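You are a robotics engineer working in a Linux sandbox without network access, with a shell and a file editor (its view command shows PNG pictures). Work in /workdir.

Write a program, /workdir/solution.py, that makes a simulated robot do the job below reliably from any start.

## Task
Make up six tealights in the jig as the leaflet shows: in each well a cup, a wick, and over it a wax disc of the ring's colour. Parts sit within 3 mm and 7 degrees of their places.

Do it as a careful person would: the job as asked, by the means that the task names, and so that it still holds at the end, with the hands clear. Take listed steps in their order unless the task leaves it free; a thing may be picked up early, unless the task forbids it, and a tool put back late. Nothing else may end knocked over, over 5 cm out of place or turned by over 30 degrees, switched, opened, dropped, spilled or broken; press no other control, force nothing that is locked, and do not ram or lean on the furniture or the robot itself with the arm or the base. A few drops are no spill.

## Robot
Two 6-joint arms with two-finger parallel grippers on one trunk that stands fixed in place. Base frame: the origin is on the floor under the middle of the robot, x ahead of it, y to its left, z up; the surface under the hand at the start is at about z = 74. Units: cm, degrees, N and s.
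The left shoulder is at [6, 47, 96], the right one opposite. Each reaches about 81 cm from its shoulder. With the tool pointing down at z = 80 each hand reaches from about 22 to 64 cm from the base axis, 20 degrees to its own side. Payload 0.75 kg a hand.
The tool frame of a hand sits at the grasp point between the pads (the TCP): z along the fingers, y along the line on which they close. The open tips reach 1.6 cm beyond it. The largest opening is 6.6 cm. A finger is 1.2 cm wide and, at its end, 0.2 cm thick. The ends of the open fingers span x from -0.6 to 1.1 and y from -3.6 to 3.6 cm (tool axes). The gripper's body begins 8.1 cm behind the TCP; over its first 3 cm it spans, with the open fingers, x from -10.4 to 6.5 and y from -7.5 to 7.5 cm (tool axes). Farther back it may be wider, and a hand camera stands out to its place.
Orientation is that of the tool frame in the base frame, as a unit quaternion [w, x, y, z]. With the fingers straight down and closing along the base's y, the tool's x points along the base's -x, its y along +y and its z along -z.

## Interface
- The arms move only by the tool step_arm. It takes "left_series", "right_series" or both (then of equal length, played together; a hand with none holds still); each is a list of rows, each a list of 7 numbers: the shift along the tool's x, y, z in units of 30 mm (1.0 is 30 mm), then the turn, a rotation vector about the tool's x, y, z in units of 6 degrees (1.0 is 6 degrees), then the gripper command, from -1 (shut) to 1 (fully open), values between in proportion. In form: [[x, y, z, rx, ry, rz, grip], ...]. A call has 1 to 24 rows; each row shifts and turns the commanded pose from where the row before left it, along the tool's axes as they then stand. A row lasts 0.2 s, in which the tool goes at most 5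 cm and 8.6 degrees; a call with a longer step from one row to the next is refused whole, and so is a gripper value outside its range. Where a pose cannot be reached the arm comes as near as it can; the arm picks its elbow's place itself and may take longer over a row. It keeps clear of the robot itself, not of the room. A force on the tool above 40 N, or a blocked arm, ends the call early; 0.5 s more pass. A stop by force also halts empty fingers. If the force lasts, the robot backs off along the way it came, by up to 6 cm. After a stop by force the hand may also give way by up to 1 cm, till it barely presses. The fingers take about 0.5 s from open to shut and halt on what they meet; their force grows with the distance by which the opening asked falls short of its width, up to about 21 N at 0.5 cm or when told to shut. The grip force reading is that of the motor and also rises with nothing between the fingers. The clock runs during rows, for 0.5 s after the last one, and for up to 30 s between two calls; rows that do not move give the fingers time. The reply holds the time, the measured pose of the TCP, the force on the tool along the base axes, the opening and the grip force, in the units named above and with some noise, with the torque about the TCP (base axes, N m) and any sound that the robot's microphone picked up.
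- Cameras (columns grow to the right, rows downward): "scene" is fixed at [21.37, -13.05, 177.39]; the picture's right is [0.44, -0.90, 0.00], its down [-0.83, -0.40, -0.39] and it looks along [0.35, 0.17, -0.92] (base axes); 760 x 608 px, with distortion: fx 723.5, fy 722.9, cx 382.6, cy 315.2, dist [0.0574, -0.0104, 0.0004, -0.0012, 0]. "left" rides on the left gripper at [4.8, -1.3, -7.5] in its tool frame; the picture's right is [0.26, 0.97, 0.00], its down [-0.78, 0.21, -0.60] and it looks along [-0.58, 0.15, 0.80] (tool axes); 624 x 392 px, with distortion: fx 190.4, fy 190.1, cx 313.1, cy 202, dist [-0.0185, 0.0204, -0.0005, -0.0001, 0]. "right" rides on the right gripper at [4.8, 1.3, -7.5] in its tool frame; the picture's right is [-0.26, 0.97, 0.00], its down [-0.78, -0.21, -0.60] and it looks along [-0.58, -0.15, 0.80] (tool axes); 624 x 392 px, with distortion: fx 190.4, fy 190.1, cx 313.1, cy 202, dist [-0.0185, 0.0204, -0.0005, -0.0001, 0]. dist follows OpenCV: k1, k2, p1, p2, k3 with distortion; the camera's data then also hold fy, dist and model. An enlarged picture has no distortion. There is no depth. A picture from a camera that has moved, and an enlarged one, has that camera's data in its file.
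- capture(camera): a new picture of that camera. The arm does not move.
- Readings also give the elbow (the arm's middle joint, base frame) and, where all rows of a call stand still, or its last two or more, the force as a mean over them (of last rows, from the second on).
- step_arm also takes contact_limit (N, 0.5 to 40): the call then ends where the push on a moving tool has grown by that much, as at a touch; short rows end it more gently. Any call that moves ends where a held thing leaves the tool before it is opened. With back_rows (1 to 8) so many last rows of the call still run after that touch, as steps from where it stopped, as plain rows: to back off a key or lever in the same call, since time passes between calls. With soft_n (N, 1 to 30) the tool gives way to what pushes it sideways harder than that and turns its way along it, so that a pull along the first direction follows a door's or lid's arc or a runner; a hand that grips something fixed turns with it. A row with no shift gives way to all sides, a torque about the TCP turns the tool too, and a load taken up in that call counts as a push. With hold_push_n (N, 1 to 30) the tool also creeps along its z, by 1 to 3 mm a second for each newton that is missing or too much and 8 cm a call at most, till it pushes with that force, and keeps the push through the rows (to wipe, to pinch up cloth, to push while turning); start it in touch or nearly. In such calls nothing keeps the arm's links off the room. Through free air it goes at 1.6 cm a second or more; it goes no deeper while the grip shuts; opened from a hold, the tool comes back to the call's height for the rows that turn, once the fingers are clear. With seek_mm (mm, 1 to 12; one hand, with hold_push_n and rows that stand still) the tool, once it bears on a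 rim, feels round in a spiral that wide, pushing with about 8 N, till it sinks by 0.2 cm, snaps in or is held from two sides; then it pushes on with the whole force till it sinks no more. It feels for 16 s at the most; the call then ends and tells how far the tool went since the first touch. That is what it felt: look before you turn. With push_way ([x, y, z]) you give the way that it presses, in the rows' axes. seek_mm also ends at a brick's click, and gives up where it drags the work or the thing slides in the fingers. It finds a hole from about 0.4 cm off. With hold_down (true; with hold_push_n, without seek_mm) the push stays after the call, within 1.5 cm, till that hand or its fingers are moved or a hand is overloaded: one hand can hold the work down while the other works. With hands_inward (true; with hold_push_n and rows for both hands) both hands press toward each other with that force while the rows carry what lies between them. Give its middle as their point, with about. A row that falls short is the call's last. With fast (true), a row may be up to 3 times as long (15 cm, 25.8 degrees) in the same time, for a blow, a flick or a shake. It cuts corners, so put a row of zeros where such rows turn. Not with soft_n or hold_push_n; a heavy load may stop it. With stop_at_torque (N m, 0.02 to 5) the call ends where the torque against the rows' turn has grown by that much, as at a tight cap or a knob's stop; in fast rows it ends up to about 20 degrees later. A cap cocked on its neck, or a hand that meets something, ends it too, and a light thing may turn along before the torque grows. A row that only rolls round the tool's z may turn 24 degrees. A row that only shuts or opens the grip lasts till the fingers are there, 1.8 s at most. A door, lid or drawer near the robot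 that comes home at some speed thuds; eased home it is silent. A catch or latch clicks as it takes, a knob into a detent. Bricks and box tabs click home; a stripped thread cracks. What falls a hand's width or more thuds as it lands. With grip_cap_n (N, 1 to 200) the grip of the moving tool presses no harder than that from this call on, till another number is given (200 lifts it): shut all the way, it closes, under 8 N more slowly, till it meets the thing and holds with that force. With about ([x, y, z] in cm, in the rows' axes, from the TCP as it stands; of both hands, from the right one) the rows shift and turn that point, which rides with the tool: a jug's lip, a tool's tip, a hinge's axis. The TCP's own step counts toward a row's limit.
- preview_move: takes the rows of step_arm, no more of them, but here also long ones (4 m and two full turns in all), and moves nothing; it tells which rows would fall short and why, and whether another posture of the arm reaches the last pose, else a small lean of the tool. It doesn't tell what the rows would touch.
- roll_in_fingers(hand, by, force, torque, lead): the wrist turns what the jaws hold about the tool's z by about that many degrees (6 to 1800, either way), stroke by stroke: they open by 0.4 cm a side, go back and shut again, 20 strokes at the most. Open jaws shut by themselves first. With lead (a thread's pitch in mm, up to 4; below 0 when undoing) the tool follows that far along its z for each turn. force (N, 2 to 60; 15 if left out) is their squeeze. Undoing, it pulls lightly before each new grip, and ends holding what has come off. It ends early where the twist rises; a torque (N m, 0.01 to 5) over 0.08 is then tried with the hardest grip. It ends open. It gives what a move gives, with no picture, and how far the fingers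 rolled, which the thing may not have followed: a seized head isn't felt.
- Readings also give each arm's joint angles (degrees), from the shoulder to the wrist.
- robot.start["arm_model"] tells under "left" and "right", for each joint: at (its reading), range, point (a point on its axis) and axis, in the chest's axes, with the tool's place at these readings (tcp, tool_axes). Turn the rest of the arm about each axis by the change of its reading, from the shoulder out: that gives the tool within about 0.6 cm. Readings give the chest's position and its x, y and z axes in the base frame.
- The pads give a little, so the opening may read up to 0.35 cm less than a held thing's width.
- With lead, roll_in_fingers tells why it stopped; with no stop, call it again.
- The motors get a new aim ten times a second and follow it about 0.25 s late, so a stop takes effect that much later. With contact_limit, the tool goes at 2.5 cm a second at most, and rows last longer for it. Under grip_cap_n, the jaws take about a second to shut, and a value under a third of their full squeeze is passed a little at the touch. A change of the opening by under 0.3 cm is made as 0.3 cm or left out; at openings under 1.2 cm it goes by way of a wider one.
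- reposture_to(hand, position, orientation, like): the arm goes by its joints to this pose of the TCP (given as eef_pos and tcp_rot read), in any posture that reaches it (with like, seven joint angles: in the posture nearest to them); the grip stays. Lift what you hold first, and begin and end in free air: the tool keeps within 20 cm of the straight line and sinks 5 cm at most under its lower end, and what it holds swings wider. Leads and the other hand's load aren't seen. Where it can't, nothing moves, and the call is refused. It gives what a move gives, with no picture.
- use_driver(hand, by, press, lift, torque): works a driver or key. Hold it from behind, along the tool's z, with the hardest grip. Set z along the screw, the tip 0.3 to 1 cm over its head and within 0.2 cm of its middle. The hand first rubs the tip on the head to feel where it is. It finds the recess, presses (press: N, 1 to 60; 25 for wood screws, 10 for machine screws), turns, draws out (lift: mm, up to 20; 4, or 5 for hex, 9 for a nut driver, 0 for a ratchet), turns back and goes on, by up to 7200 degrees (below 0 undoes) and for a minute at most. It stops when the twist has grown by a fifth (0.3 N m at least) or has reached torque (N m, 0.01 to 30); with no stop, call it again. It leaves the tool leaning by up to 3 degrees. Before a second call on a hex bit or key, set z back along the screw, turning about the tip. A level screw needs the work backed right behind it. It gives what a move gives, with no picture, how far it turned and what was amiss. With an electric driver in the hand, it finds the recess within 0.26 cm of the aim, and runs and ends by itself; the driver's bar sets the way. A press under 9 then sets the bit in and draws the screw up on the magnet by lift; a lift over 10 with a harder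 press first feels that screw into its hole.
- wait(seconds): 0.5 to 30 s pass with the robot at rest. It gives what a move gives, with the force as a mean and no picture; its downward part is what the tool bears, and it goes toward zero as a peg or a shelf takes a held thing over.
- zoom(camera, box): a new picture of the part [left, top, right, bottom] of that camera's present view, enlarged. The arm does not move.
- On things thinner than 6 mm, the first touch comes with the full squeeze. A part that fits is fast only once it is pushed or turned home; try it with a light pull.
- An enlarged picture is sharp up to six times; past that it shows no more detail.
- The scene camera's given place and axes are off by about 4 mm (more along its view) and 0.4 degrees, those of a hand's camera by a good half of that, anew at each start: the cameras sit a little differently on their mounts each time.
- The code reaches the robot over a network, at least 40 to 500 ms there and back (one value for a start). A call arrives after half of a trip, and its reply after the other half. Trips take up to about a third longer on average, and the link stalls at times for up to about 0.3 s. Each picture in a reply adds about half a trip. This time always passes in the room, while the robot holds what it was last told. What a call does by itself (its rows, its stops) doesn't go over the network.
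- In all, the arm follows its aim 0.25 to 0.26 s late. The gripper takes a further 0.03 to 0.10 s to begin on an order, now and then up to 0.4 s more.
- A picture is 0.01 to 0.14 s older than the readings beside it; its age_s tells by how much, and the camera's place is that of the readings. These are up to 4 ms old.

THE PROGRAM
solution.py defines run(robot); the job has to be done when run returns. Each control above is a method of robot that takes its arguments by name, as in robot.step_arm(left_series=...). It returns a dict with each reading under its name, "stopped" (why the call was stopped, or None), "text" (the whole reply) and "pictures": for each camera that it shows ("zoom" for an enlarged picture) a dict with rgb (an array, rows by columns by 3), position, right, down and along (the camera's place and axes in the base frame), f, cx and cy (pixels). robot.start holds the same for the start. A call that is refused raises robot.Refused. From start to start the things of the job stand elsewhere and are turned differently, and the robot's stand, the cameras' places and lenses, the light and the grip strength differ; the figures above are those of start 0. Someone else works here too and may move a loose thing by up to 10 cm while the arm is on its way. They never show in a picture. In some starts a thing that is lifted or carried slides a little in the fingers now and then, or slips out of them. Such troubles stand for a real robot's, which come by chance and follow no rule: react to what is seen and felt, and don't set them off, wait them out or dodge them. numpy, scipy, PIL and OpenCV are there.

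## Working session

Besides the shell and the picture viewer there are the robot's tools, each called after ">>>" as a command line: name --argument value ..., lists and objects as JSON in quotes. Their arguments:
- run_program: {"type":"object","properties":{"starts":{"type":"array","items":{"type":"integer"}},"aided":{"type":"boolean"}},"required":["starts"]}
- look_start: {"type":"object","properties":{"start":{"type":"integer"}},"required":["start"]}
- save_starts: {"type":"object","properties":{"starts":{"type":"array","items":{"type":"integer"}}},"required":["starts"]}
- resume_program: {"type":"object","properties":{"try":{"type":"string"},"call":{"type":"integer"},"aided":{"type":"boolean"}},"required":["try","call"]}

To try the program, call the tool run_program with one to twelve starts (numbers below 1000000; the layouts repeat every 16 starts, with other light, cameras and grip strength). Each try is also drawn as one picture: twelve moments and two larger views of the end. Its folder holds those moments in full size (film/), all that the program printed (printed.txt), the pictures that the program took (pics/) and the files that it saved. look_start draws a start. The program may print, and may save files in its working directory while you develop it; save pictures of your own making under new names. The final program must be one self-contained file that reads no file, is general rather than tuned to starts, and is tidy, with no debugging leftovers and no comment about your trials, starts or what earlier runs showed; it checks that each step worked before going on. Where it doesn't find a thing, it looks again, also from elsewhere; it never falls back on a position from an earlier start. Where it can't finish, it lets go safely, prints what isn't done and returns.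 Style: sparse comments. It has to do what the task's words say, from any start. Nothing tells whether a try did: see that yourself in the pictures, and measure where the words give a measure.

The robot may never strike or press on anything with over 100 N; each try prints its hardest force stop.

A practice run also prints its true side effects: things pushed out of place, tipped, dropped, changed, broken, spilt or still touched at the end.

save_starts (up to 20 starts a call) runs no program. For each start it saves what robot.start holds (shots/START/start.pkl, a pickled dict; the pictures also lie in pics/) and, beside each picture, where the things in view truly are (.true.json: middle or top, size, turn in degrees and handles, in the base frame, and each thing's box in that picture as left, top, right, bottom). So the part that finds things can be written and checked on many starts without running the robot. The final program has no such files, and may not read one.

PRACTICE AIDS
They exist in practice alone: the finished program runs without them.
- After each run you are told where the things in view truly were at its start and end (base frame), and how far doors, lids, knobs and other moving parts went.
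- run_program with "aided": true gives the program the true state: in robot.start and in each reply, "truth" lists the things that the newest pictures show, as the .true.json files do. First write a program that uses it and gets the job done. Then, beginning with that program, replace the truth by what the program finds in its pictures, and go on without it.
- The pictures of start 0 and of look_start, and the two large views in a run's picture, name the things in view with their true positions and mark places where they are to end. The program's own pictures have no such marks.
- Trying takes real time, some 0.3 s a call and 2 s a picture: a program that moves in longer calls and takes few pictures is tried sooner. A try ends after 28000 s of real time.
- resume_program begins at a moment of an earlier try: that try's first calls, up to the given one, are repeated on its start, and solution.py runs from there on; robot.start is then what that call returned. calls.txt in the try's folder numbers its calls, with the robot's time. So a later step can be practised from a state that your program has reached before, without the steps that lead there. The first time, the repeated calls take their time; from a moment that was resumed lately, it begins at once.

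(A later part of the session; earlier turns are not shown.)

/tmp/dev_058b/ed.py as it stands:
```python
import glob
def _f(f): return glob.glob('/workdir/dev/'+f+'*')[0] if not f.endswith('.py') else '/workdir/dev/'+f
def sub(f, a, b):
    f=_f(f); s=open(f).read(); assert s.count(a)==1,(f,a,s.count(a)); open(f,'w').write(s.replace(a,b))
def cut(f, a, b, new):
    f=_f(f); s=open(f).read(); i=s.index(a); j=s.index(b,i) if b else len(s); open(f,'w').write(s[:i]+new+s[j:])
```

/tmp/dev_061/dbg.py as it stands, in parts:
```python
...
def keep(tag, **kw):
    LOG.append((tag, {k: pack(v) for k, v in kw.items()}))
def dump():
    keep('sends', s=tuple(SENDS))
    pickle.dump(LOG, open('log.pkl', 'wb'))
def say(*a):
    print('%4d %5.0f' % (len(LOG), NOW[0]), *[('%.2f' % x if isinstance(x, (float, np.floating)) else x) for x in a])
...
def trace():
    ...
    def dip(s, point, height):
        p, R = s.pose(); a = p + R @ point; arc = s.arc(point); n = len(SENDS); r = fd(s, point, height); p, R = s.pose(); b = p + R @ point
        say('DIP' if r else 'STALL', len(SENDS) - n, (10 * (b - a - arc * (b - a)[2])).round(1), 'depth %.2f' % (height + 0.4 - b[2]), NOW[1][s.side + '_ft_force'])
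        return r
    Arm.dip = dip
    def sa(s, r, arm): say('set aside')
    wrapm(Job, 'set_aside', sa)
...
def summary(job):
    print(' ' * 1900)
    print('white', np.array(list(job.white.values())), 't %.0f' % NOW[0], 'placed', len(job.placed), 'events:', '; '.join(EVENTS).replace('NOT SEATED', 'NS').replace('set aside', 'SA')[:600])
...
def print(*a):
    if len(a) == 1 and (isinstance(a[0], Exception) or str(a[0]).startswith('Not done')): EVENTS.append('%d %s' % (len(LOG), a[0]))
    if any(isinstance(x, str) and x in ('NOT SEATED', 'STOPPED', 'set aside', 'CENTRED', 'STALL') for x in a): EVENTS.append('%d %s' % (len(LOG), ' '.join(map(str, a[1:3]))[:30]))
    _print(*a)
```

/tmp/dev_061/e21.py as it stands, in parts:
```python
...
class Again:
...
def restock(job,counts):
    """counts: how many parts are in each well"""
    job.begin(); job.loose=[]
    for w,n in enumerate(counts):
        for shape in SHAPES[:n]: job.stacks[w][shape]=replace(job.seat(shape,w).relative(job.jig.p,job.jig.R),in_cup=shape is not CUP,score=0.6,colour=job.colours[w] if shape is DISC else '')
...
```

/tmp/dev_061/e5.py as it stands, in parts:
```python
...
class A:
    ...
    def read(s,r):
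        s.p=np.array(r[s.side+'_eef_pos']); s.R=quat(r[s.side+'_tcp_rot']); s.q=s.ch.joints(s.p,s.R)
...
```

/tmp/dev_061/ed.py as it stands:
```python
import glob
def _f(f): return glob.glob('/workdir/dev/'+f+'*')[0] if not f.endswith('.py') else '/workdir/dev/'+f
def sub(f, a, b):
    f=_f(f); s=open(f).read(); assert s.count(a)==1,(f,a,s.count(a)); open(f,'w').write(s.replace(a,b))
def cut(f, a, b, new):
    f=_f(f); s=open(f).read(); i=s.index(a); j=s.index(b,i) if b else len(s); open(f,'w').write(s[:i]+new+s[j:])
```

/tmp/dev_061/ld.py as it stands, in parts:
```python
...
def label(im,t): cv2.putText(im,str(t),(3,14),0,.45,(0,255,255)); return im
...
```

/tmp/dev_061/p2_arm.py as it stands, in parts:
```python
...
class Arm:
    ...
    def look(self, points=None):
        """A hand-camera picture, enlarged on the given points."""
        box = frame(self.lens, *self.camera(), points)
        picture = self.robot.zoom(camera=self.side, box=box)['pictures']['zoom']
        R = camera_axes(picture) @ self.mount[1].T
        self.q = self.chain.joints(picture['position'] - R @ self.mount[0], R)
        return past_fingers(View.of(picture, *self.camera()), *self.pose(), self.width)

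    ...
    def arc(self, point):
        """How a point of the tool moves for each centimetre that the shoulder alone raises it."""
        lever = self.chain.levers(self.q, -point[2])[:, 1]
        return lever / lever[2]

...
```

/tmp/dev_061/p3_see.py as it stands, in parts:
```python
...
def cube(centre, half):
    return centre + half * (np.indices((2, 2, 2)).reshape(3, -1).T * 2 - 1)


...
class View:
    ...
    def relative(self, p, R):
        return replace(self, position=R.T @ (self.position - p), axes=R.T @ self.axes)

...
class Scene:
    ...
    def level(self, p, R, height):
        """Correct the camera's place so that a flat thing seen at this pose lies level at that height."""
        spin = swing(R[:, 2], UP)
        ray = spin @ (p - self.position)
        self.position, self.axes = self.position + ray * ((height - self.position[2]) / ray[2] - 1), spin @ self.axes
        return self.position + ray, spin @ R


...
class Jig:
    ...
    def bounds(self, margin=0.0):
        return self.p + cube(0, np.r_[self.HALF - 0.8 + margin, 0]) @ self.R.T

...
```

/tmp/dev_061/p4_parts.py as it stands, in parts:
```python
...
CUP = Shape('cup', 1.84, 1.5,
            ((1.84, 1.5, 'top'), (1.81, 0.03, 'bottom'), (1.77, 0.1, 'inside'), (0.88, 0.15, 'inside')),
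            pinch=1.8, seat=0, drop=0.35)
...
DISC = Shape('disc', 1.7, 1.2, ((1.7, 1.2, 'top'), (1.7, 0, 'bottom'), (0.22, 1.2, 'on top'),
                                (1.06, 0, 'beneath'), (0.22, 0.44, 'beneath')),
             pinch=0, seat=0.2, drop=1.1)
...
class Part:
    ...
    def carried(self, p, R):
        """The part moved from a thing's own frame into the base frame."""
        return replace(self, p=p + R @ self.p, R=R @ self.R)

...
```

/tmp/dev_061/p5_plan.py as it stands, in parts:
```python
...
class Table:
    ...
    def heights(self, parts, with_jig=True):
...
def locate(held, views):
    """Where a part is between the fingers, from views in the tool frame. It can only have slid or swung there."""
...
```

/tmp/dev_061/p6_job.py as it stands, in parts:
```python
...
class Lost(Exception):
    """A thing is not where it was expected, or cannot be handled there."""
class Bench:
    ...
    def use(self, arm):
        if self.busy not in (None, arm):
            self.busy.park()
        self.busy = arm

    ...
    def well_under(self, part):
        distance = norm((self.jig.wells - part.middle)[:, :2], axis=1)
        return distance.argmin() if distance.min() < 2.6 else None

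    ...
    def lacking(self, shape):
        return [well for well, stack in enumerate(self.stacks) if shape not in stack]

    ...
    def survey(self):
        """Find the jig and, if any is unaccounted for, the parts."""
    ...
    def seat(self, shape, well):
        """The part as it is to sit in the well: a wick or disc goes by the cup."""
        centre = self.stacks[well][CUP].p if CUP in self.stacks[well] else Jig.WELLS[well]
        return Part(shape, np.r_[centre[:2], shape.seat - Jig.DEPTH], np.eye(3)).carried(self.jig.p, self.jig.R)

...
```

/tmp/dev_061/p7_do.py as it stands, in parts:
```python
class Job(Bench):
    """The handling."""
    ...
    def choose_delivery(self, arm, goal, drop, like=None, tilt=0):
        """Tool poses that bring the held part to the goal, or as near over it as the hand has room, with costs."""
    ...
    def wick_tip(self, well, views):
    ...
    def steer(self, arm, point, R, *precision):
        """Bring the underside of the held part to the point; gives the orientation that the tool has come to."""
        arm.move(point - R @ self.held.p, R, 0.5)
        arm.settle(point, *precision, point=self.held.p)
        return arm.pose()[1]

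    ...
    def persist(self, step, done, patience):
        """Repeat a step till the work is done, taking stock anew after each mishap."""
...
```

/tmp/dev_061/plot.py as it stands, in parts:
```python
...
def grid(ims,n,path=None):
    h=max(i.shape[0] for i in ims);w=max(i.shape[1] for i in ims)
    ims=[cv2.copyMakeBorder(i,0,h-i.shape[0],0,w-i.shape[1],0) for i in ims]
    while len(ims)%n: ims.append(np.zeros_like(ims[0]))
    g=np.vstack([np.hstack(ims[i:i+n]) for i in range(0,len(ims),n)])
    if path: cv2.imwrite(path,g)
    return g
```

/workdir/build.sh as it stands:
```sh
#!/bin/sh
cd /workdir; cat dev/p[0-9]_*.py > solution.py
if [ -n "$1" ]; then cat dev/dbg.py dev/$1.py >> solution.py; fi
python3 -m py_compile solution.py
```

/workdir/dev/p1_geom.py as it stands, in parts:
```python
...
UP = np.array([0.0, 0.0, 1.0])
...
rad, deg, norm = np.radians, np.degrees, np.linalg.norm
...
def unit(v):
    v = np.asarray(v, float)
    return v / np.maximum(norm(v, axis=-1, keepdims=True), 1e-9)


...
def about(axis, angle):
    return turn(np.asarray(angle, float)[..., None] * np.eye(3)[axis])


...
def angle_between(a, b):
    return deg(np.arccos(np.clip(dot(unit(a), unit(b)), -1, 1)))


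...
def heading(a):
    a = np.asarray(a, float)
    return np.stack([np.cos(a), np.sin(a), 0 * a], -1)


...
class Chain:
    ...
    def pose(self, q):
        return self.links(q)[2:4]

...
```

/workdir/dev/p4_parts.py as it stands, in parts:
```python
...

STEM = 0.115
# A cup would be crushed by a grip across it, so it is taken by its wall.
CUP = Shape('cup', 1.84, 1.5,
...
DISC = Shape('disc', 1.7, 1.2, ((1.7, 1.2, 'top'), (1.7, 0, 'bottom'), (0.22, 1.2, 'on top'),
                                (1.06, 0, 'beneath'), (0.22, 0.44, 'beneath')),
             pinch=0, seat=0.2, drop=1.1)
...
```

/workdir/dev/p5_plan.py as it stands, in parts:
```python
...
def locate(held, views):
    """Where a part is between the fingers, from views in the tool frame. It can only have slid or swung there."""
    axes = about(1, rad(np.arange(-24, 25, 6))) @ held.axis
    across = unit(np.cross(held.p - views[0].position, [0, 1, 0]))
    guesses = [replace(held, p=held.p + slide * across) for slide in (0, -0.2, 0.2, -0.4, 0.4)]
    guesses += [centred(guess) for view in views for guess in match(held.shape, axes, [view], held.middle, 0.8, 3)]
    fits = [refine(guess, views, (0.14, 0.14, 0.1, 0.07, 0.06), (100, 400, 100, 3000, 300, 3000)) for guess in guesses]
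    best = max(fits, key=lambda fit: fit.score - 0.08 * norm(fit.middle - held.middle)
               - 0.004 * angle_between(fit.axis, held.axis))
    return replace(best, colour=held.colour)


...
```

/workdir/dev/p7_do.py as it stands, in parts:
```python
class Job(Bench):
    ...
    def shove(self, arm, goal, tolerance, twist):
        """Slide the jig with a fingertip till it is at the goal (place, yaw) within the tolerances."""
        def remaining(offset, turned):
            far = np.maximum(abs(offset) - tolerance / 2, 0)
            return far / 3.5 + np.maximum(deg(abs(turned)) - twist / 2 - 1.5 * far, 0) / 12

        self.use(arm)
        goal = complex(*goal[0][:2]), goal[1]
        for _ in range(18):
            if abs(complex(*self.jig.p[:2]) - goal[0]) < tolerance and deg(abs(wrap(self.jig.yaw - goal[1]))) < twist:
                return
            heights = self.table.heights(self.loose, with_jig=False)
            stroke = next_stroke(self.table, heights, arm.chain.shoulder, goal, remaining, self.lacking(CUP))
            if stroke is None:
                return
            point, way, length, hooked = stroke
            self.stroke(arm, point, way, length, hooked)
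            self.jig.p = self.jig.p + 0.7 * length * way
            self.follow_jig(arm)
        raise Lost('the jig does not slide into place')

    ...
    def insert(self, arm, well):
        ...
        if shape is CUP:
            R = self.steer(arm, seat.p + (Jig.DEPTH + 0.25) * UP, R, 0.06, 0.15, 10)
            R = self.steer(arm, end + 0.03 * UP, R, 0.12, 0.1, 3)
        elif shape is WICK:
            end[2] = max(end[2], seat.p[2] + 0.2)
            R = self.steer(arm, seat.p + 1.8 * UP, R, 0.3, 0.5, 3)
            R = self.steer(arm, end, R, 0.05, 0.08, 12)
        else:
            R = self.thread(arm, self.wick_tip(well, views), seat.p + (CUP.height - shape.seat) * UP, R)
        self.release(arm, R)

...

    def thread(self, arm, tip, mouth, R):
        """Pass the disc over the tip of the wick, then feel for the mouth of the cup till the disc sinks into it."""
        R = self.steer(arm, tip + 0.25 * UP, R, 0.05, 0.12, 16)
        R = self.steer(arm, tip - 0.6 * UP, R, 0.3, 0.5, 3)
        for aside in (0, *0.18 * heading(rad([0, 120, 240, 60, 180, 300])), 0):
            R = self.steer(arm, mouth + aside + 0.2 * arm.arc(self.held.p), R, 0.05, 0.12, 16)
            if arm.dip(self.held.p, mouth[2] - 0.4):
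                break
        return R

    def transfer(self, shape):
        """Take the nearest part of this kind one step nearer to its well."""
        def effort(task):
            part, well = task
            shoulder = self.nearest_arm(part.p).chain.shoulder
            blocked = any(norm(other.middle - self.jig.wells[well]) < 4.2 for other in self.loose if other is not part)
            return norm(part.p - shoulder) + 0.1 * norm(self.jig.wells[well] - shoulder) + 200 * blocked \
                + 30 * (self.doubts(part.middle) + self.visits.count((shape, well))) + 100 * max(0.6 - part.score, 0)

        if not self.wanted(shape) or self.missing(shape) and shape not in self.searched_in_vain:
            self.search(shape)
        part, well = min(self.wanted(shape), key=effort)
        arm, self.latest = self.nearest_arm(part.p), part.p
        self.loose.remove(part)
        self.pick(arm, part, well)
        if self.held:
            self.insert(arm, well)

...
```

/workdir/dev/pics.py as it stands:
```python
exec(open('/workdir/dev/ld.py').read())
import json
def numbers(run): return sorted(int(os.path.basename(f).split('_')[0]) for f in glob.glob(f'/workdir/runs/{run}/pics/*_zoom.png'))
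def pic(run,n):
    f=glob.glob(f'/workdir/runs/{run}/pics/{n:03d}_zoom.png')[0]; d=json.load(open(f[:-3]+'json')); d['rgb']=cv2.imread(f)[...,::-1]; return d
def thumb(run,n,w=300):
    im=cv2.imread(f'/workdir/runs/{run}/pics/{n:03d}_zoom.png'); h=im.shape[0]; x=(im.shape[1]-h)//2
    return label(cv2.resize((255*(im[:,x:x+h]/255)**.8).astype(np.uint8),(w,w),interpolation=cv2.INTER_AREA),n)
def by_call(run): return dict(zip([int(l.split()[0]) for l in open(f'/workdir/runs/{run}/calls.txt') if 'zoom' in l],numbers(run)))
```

View /tmp/a.png

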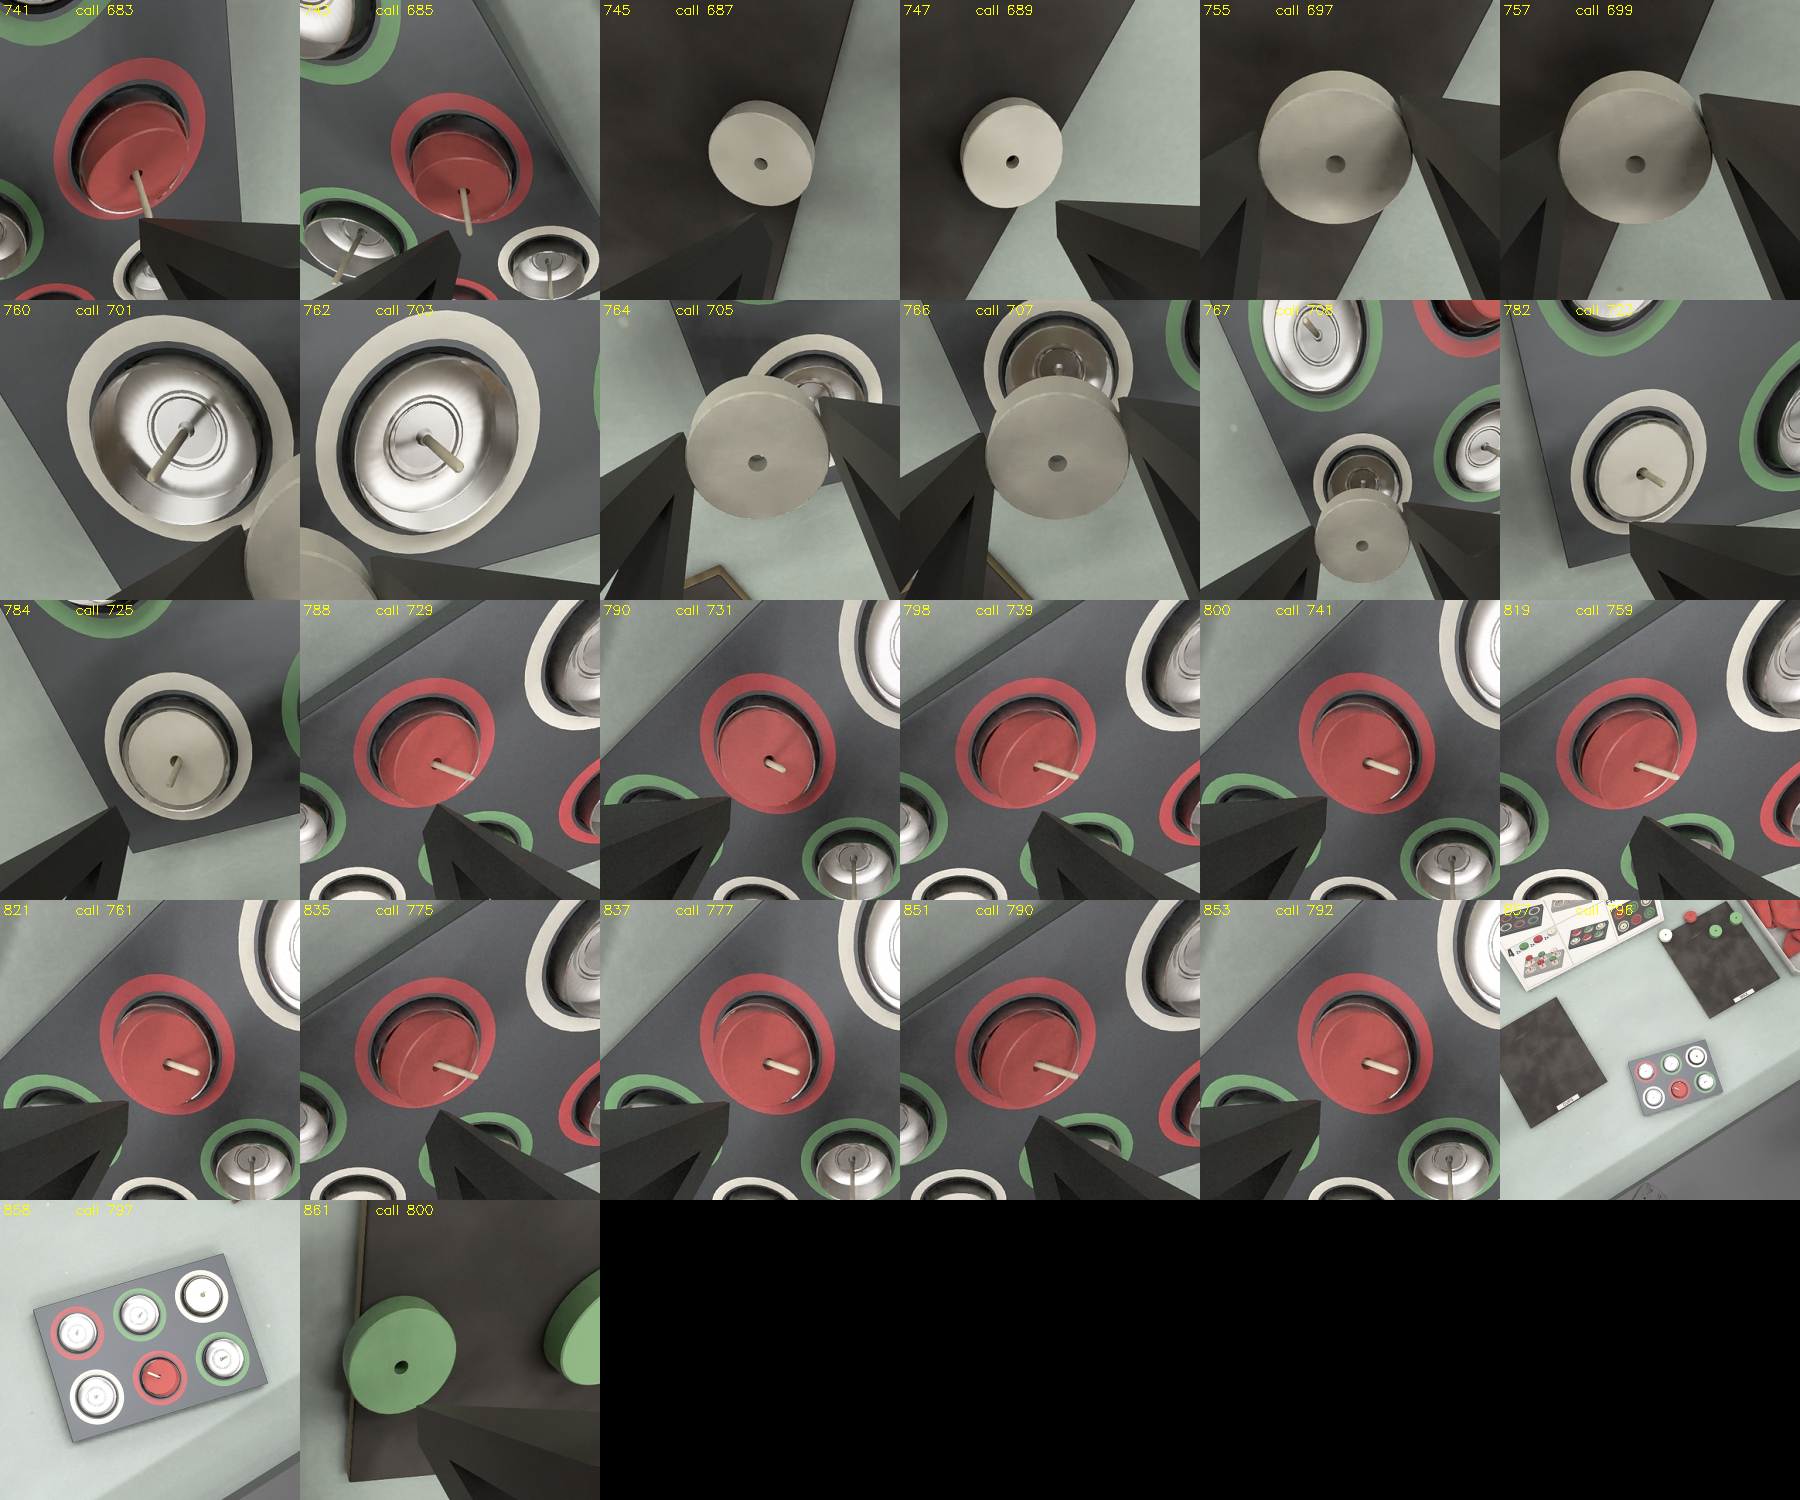

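```bash
cd /workdir && cat > /tmp/w1.py <<'E'
exec(open('/workdir/dev/pics.py').read())
run='061_start82'; M=by_call(run)
cs=[c for c in M if c<=686][-18:]
print(cs)
grid([label(thumb(run,M[c])[:],'          call %d'%c) for c in cs],6,'/tmp/a.png')
E
python3 /tmp/w1.py;  awk '$1>=570 && $1<=686' runs/061_start82/calls.txt | awk '{printf "%s:%s:%s ", $1,int($2),substr($4,1,1)}'
```

```text
[583, 593, 595, 597, 599, 601, 603, 604, 626, 628, 641, 643, 656, 658, 665, 667, 683, 685]
570:964:s 571:964:z 572:966:s 573:966:z 574:971:s 575:972:r 576:977:s 577:977:z 578:979:s 579:979:z 580:984:s 581:984:z 582:986:s 583:986:z 584:988:s 585:990:s 586:992:s 587:993:s 588:994:s 589:995:s 590:997:s 591:999:s 592:1001:s 593:1001:z 594:1003:s 595:1003:z 596:1007:s 597:1007:z 598:1009:s 599:1009:z 600:1011:s 601:1011:z 602:1012:s 603:1012:z 604:1013:z 605:1015:s 606:1016:s 607:1017:s 608:1018:s 609:1019:s 610:1020:s 611:1021:s 612:1022:s 613:1023:s 614:1024:s 615:1025:s 616:1026:s 617:1027:s 618:1029:s 619:1031:s 620:1032:s 621:1033:s 622:1035:s 623:1036:s 624:1038:s 625:1040:s 626:1040:z 627:1042:s 628:1042:z 629:1046:s 630:1047:s 631:1048:s 632:1049:s 633:1051:s 634:1052:s 635:1053:s 636:1054:s 637:1054:s 638:1058:s 639:1060:s 640:1065:s 641:1065:z 642:1067:s 643:1067:z 644:1069:s 645:1071:s 646:1072:s 647:1073:s 648:1074:s 649:1075:s 650:1076:s 651:1077:s 652:1078:s 653:1081:s 654:1084:s 655:1087:s 656:1087:z 657:1089:s 658:1089:z 659:1091:s 660:1093:s 661:1094:s 662:1097:s 663:1100:s 664:1103:s 665:1103:z 666:1105:s 667:1105:z 668:1109:s 669:1111:s 670:1113:s 671:1114:s 672:1115:s 673:1116:s 674:1117:s 675:1118:s 676:1119:s 677:1121:s 678:1124:s 679:1126:s 680:1127:s 681:1130:s 682:1134:s 683:1134:z 684:1136:s 685:1136:z 686:1141:s # Notes (dev only)
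```

View /tmp/a.png

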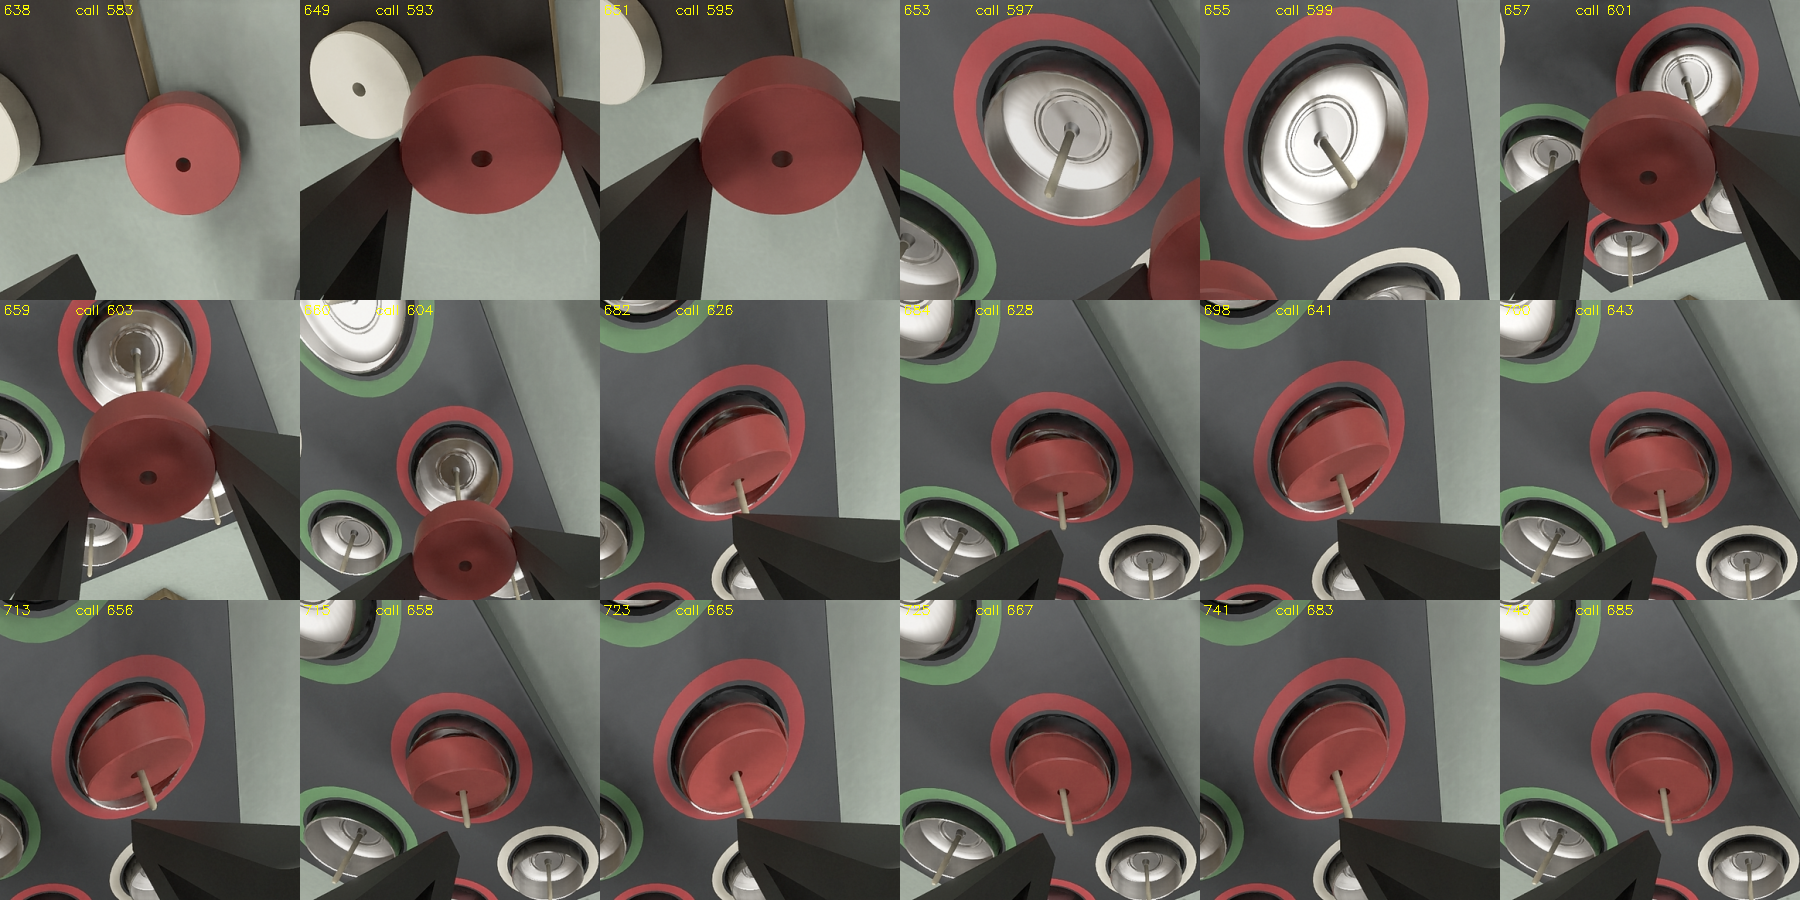

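```bash
cd /workdir; cat > dev/e26.py <<'E'
def run(robot):
    print({k: robot.start.get(k) for k in ('t', 'right_eef_pos', 'right_tcp_rot', 'right_width', 'right_ft_force', 'right_grasp_force')})
    robot.zoom(camera='right', box=[220, 90, 440, 228])
    robot.capture(camera='right')
    robot.zoom(camera='scene', box=[330, 330, 530, 490])
E
./build.sh e26; cat dev/e24.py | tail -32
```

```text
ARM_MODEL={'left': {'at': [29.66, 7.66, 0.0, 92.62, -0.08, 80.49, 29.58], 'range': [[-175.0, 175.0], [-104.0, 70.0], [0.0, 0.0], [2.0, 178.0], [-175.0, 175.0], [-105.0, 126.0], [-175.0, 175.0]], 'point': [[6.0, 47.0, -4.8], [6.0, 47.0, 0.0], [6.0, 47.0, 0.0], [14.6, 42.1, 28.94], [31.7, 32.36, 25.37], [40.26, 27.5, 23.59], [40.14, 27.58, 13.11]], 'axis': [[0.0, 0.0, -1.0], [0.4948, 0.869, 0.0], [0.0, 0.0, 0.0], [0.4948, 0.869, 0.0], [-0.8551, 0.4869, 0.1784], [0.495, 0.8689, 0.0013], [0.011, -0.0078, 0.9999]], 'slides': [False, False, False, False, False, False, False], 'tcp': [40.04, 27.65, 3.61], 'tool_axes': [[-0.9999, 0.0007, 0.0102], [0.0007, 1.0, 0.0078], [-0.0102, 0.0078, -0.9999]]}, 'right': {'at': [61.95, 27.1, 0.0, 51.93, 0.01, 101.74, 61.88], 'range': [[-175.0, 175.0], [-104.0, 70.0], [0.0, 0.0], [2.0, 178.0], [-175.0, 175.0], [-105.0, 126.0], [-175.0, 175.0]], 'point': [[6.0, -47.0, -4.81], [6.0, -47.0, 0.0], [6.0, -47.0, 0.0], [14.92, -30.26, 23.99], [24.15, -12.93, 27.8], [28.77, -4.27, 29.7], [28.7, -4.39, 19.23]], 'axis': [[0.0, 0.0, 1.0], [-0.8825, 0.4702, 0.0], [0.0, 0.0, 0.0], [-0.8825, 0.4702, 0.0], [0.4616, 0.8664, 0.1902], [-0.8826, 0.4702, 0.0002], [-0.0065, -0.0118, -0.9999]], 'slides': [False, False, False, False, False, False, False], 'tcp': [28.65, -4.5, 9.73], 'tool_axes': [[-1.0, -0.0005, 0.0057], [-0.0006, 0.9999, -0.0118], [-0.0057, -0.0118, -0.9999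]]}}
class Again:
    def __init__(s,robot):
        s.r=robot; st=dict(robot.wait(seconds=0.5)); st['pictures']={c:robot.capture(camera=c)['pictures'][c] for c in ('scene','left','right')}
        st.setdefault('arm_model',ARM_MODEL); st.setdefault('chest position',[0,0,96]); s.start=st
    def __getattr__(s,n): return getattr(s.r,n)
def restock(job,counts):
    """counts: how many parts are in each well"""
    job.begin(); job.loose=[]
    for w,n in enumerate(counts):
        for shape in SHAPES[:n]: job.stacks[w][shape]=replace(job.seat(shape,w).relative(job.jig.p,job.jig.R),in_cup=shape is not CUP,score=0.6,colour=job.colours[w] if shape is DISC else '')
def run(robot):
  try:
    job=Job(Again(robot)); trace()
    restock(job,[2]*6); job.survey(); job.latest=job.jig.p
    rng=np.random.default_rng(int(NOW[0])); ins=Job.insert; mv,st=Arm.move,Arm.settle; OFF=[0*UP]
    def insert(s,arm,well):
        OFF[0]=0.27*heading(rng.uniform(0,7)) if (DISC,well) not in s.visits else 0*UP
        say('OFFSET',OFF[0])
        try: ins(s,arm,well)
        finally: OFF[0]=0*UP
    def low(p): return job.held is not None and np.ndim(p)==1 and p[2]<77.6
    Job.insert=insert
    Arm.move=lambda s,p,R,*a,**k: mv(s,p+OFF[0] if job.held is not None and np.ndim(p)==1 and low(p+R@job.held.p) else p,R,*a,**k)
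    Arm.settle=lambda s,p,*a,**k: st(s,p+OFF[0] if low(p) else p,*a,**k)
    job.persist(job.advance, lambda: not job.lacking(DISC), 8)
    job.use(None)
    keep('end',v=job.scene.look(job.jig.bounds(1)))
    summary(job)
  finally: dump()
```

>>> resume_program --try "061_start82" --call 622

```text
start 82: the program ran to its end; ended at 1036 s after 3 calls; force stops 0; side effects: tl wax1 is still touched; picture: runs/062_start82/film.png
truly, at the start (base frame, cm): tealight jig middle [53.5, -2.0, 75.1], turned -90.0 degrees; tealight cup middle [64.8, 26.1, 75.6], turned 158.0 degrees; wick middle [54.6, 11.7, 75.7], turned 0.0 degrees; cream wax disc middle [47.9, -18.2, 75.5], turned 171.0 degrees; tealight cup middle [50.0, 34.1, 75.6], turned -154.0 degrees; wick middle [45.7, 12.1, 75.7], turned 140.0 degrees; red wax disc middle [41.2, -16.4, 75.1], turned 50.0 degrees; tealight cup middle [67.2, 15.7, 75.6], turned -44.0 degrees; wick middle [54.0, 27.6, 76.6], turned 61.0 degrees; green wax disc middle [61.7, -37.6, 75.5], turned 35.0 degrees; tealight cup middle [59.0, 33.1, 75.6], turned 140.0 degrees; wick middle [50.0, -23.6, 76.6], turned 48.0 degrees; red wax disc middle [68.6, -27.5, 75.2], turned -42.0 degrees; tealight cup middle [48.6, 22.7, 75.6], turned -170.0 degrees; wick middle [58.7, -22.3, 76.6], turned 95.0 degrees; green wax disc middle [61.4, -30.8, 75.5], turned 83.0 degrees
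truly, at the end (base frame, cm): tealight jig middle [33.8, -0.6, 75.1], turned -104.0 degrees; tealight cup middle [29.0, -6.3, 76.3], turned 103.0 degrees; wick middle [38.7, 5.0, 77.4], turned -14.0 degrees; cream wax disc middle [47.9, -18.2, 75.5], turned 171.0 degrees; tealight cup middle [32.3, 6.6, 76.3], turned 159.0 degrees; wick middle [30.4, -0.1, 77.5], turned 106.0 degrees; red wax disc middle [30.4, -0.1, 77.9], turned 22.0 degrees; tealight cup middle [35.4, -7.8, 76.3], turned -88.0 degrees; wick middle [32.3, 6.6, 77.4], turned 27.0 degrees; green wax disc middle [61.7, -37.6, 75.5], turned 35.0 degrees; tealight cup middle [38.6, 4.9, 76.3], turned 96.0 degrees; wick middle [35.3, -7.7, 77.4], turned 78.0 degrees; red wax disc middle [68.6, -27.5, 75.2], turned -42.0 degrees; tealight cup middle [30.5, 0.1, 76.3], turned 164.0 degrees; wick middle [36.9, -1.4, 77.4], turned 117.0 degrees; green wax disc middle [61.4, -30.8, 75.5], turned 83.0 degrees
{'t': 1035.0, 'right_eef_pos': [30.72, -0.28, 79.02], 'right_tcp_rot': [0.081, -0.517, 0.852, 0.027], 'right_width': 3.29, 'right_ft_force': [-3.1, -5.4, 2.5], 'right_grasp_force': 5.3}
```

```bash
cd /workdir && cp /tmp/final_061.py solution.py; ls runs/062_start82/pics; python3 - <<'E'
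exec(open('/workdir/dev/ld.py').read())
fs=sorted(glob.glob('runs/062_start82/pics/*.png'))[-3:]
ims=[cv2.resize(cv2.imread(f),(760,500)) for f in fs]
grid(ims,2,'/tmp/a.png')
E
```

```text
680_zoom.json
680_zoom.png
681_right.json
681_right.png
682_zoom.json
682_zoom.png
```

View /tmp/a.png

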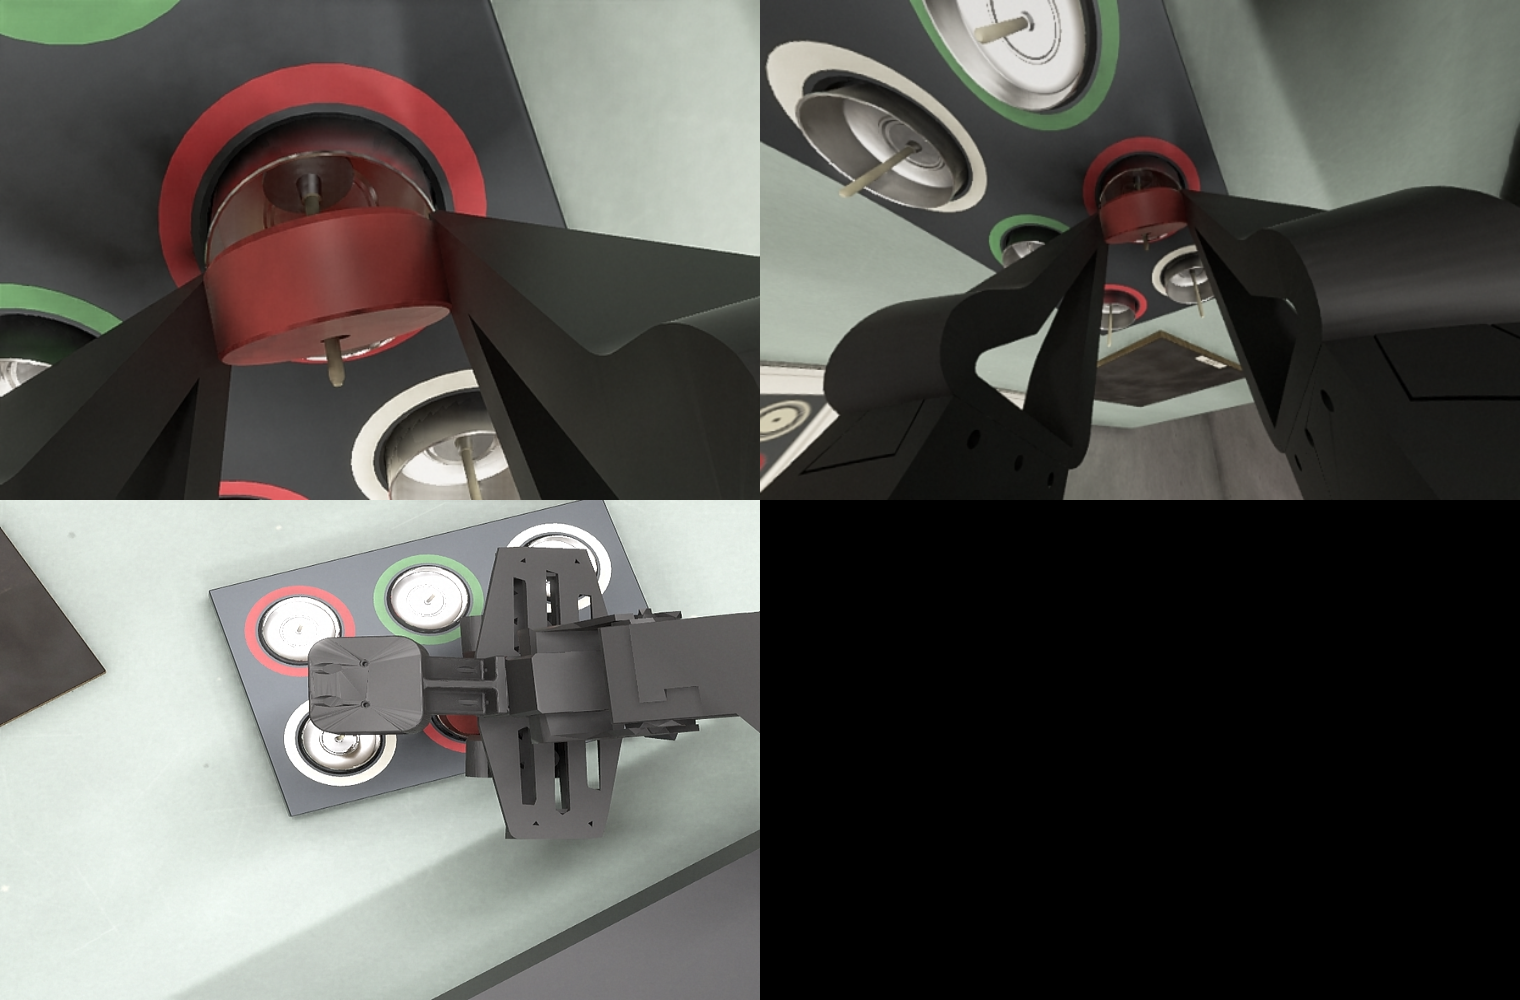

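```bash
cd /workdir && python3 - <<'E'
exec(open('dev/ed.py').read())
cut('p7_do',"    def thread(self","    def transfer",'''    def thread(self, arm, tip, R):
        """Pass the hole of the disc over the tip of the wick, which first enters the hollow under it."""
        R = self.steer(arm, tip + 0.25 * UP, R, 0.15, 0.2, 4)
        R = self.steer(arm, tip - HOLLOW * UP + 0.3 * arm.arc(self.held.p), R, 0.05, 0.1, 16)
        if not arm.dip(self.held.p, tip[2] - HOLLOW - 0.4) or self.gave_way(arm):
            raise Lost('the wick has missed the hole in the disc')
        return R

    def sink(self, arm, seat, R):
        """Feel for the mouth of the cup till the disc goes into it level."""
        mouth, aside = seat.p + (CUP.height - DISC.seat) * UP, 0
        for way in heading(rad([0, 120, 240, 60, 180, 300] * 2)):
            R = self.steer(arm, mouth + aside + 0.2 * arm.arc(self.held.p), R, 0.05, 0.12, 16)
            sunk, aside = arm.dip(self.held.p, mouth[2] - 0.4), 0.18 * way
            if self.gave_way(arm):
                aside = 0.12 * unit(R @ self.held.axis * [1, 1, 0])
                _, turned, cost = self.choose_delivery(arm, seat, 1.4, R)
                if np.isinf(cost[0]):
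                    raise Lost('the disc has swung in the fingers')
                R = turned[0]
            elif sunk:
                break
        return R

    def gave_way(self, arm):
        """Whether the held part has swung or slid in the fingers; if so, its new pose is kept."""
        view = arm.look(cube(self.held.carried(*arm.pose()).middle, 2.6))
        held = locate(self.held, [view.relative(*view.tool)])
        moved = angle_between(held.axis, self.held.axis) > 4 or norm(held.middle - self.held.middle) > 0.2
        if moved:
            self.held = held
        return moved

''')
sub('p7_do',"            R = self.thread(arm, self.wick_tip(well, views), seat.p + (CUP.height - shape.seat) * UP, R)\n","            R = self.sink(arm, seat, self.thread(arm, self.wick_tip(well, views), R))\n")
sub('p4_parts',"STEM = 0.115\n","STEM, HOLLOW = 0.115, 0.44\n")
sub('p4_parts',"(0.22, 0.44, 'beneath')","(0.22, HOLLOW, 'beneath')")
sub('p5_plan',"np.arange(-24, 25, 6)","np.arange(-42, 43, 6) if held.shape is DISC else np.arange(-24, 25, 6)") if 0 else None
sub('p5_plan',"    axes = about(1, rad(np.arange(-24, 25, 6))) @ held.axis\n","    most = 42 if held.shape is DISC else 24\n    axes = about(1, rad(np.arange(-most, most + 1, 6))) @ held.axis\n")
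sub('p7_do',"            heights = self.table.heights(self.loose, with_jig=False)\n","            heights = self.table.heights([part for part in self.loose if self.well_under(part) is None], False)\n")
sub('dbg.py',"    def sa(s, r, arm)","""    fg = Job.gave_way
    def gw(s, arm):
        held = s.held; r = fg(s, arm); f = LAST[1]
        say('GAVE' if r else 'firm', 'd', f.middle - held.middle, '%.1f deg' % angle_between(f.axis, held.axis), 's%.2f' % f.score, 'w', arm.width)
        keep('gave', part=f.carried(*arm.pose()), prior=held.carried(*arm.pose()))
        return r
    Job.gave_way = gw
    def sa(s, r, arm)""")
sub('dbg.py',"'CENTRED', 'STALL')","'CENTRED', 'STALL', 'GAVE')")
s=open('dev/e21.py').read()
s=s[:s.index('def run(robot)')]+'''def run(robot):
  try:
    job=Job(Again(robot)); trace()
    restock(job,[2]*6); job.survey(); job.latest=job.jig.p
    th,sk=Job.thread,Job.sink
    TIPS=[[0.4,0],[0,0],[0,0.3],[0,0],[-0.3,0],[0,0],[0.2,0],[0,0],[0,0],[0,0],[0,0],[0,0]]
    RIMS=[[0.25,0],[-0.25,0],[0,0.25],[0.18,0.18],[-0.18,0.18],[0,0],[0,0],[0,0]]
    def off(R,ab): return ab[0]*unit(R[:,0]*[1,1,0])+ab[1]*unit(R[:,1]*[1,1,0])
    def thread(s,arm,tip,R):
        ab=TIPS.pop(0) if TIPS else [0,0]; say('TIP OFFSET',ab); return th(s,arm,tip+off(R,ab),R)
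    def sink(s,arm,seat,R):
        ab=RIMS.pop(0) if RIMS else [0,0]; say('RIM OFFSET',ab); return sk(s,arm,replace(seat,p=seat.p+off(R,ab)),R)
    Job.thread,Job.sink=thread,sink
    job.persist(job.advance, lambda: not job.lacking(DISC), 8)
    job.use(None)
    keep('end',v=job.scene.look(job.jig.bounds(1)))
    summary(job)
  finally: dump()
'''
open('dev/e27.py','w').write(s)
E
awk 'length>120 {print FILENAME": "FNR}' dev/p?_*.py; ./build.sh e27
```

```text
(no output)
```

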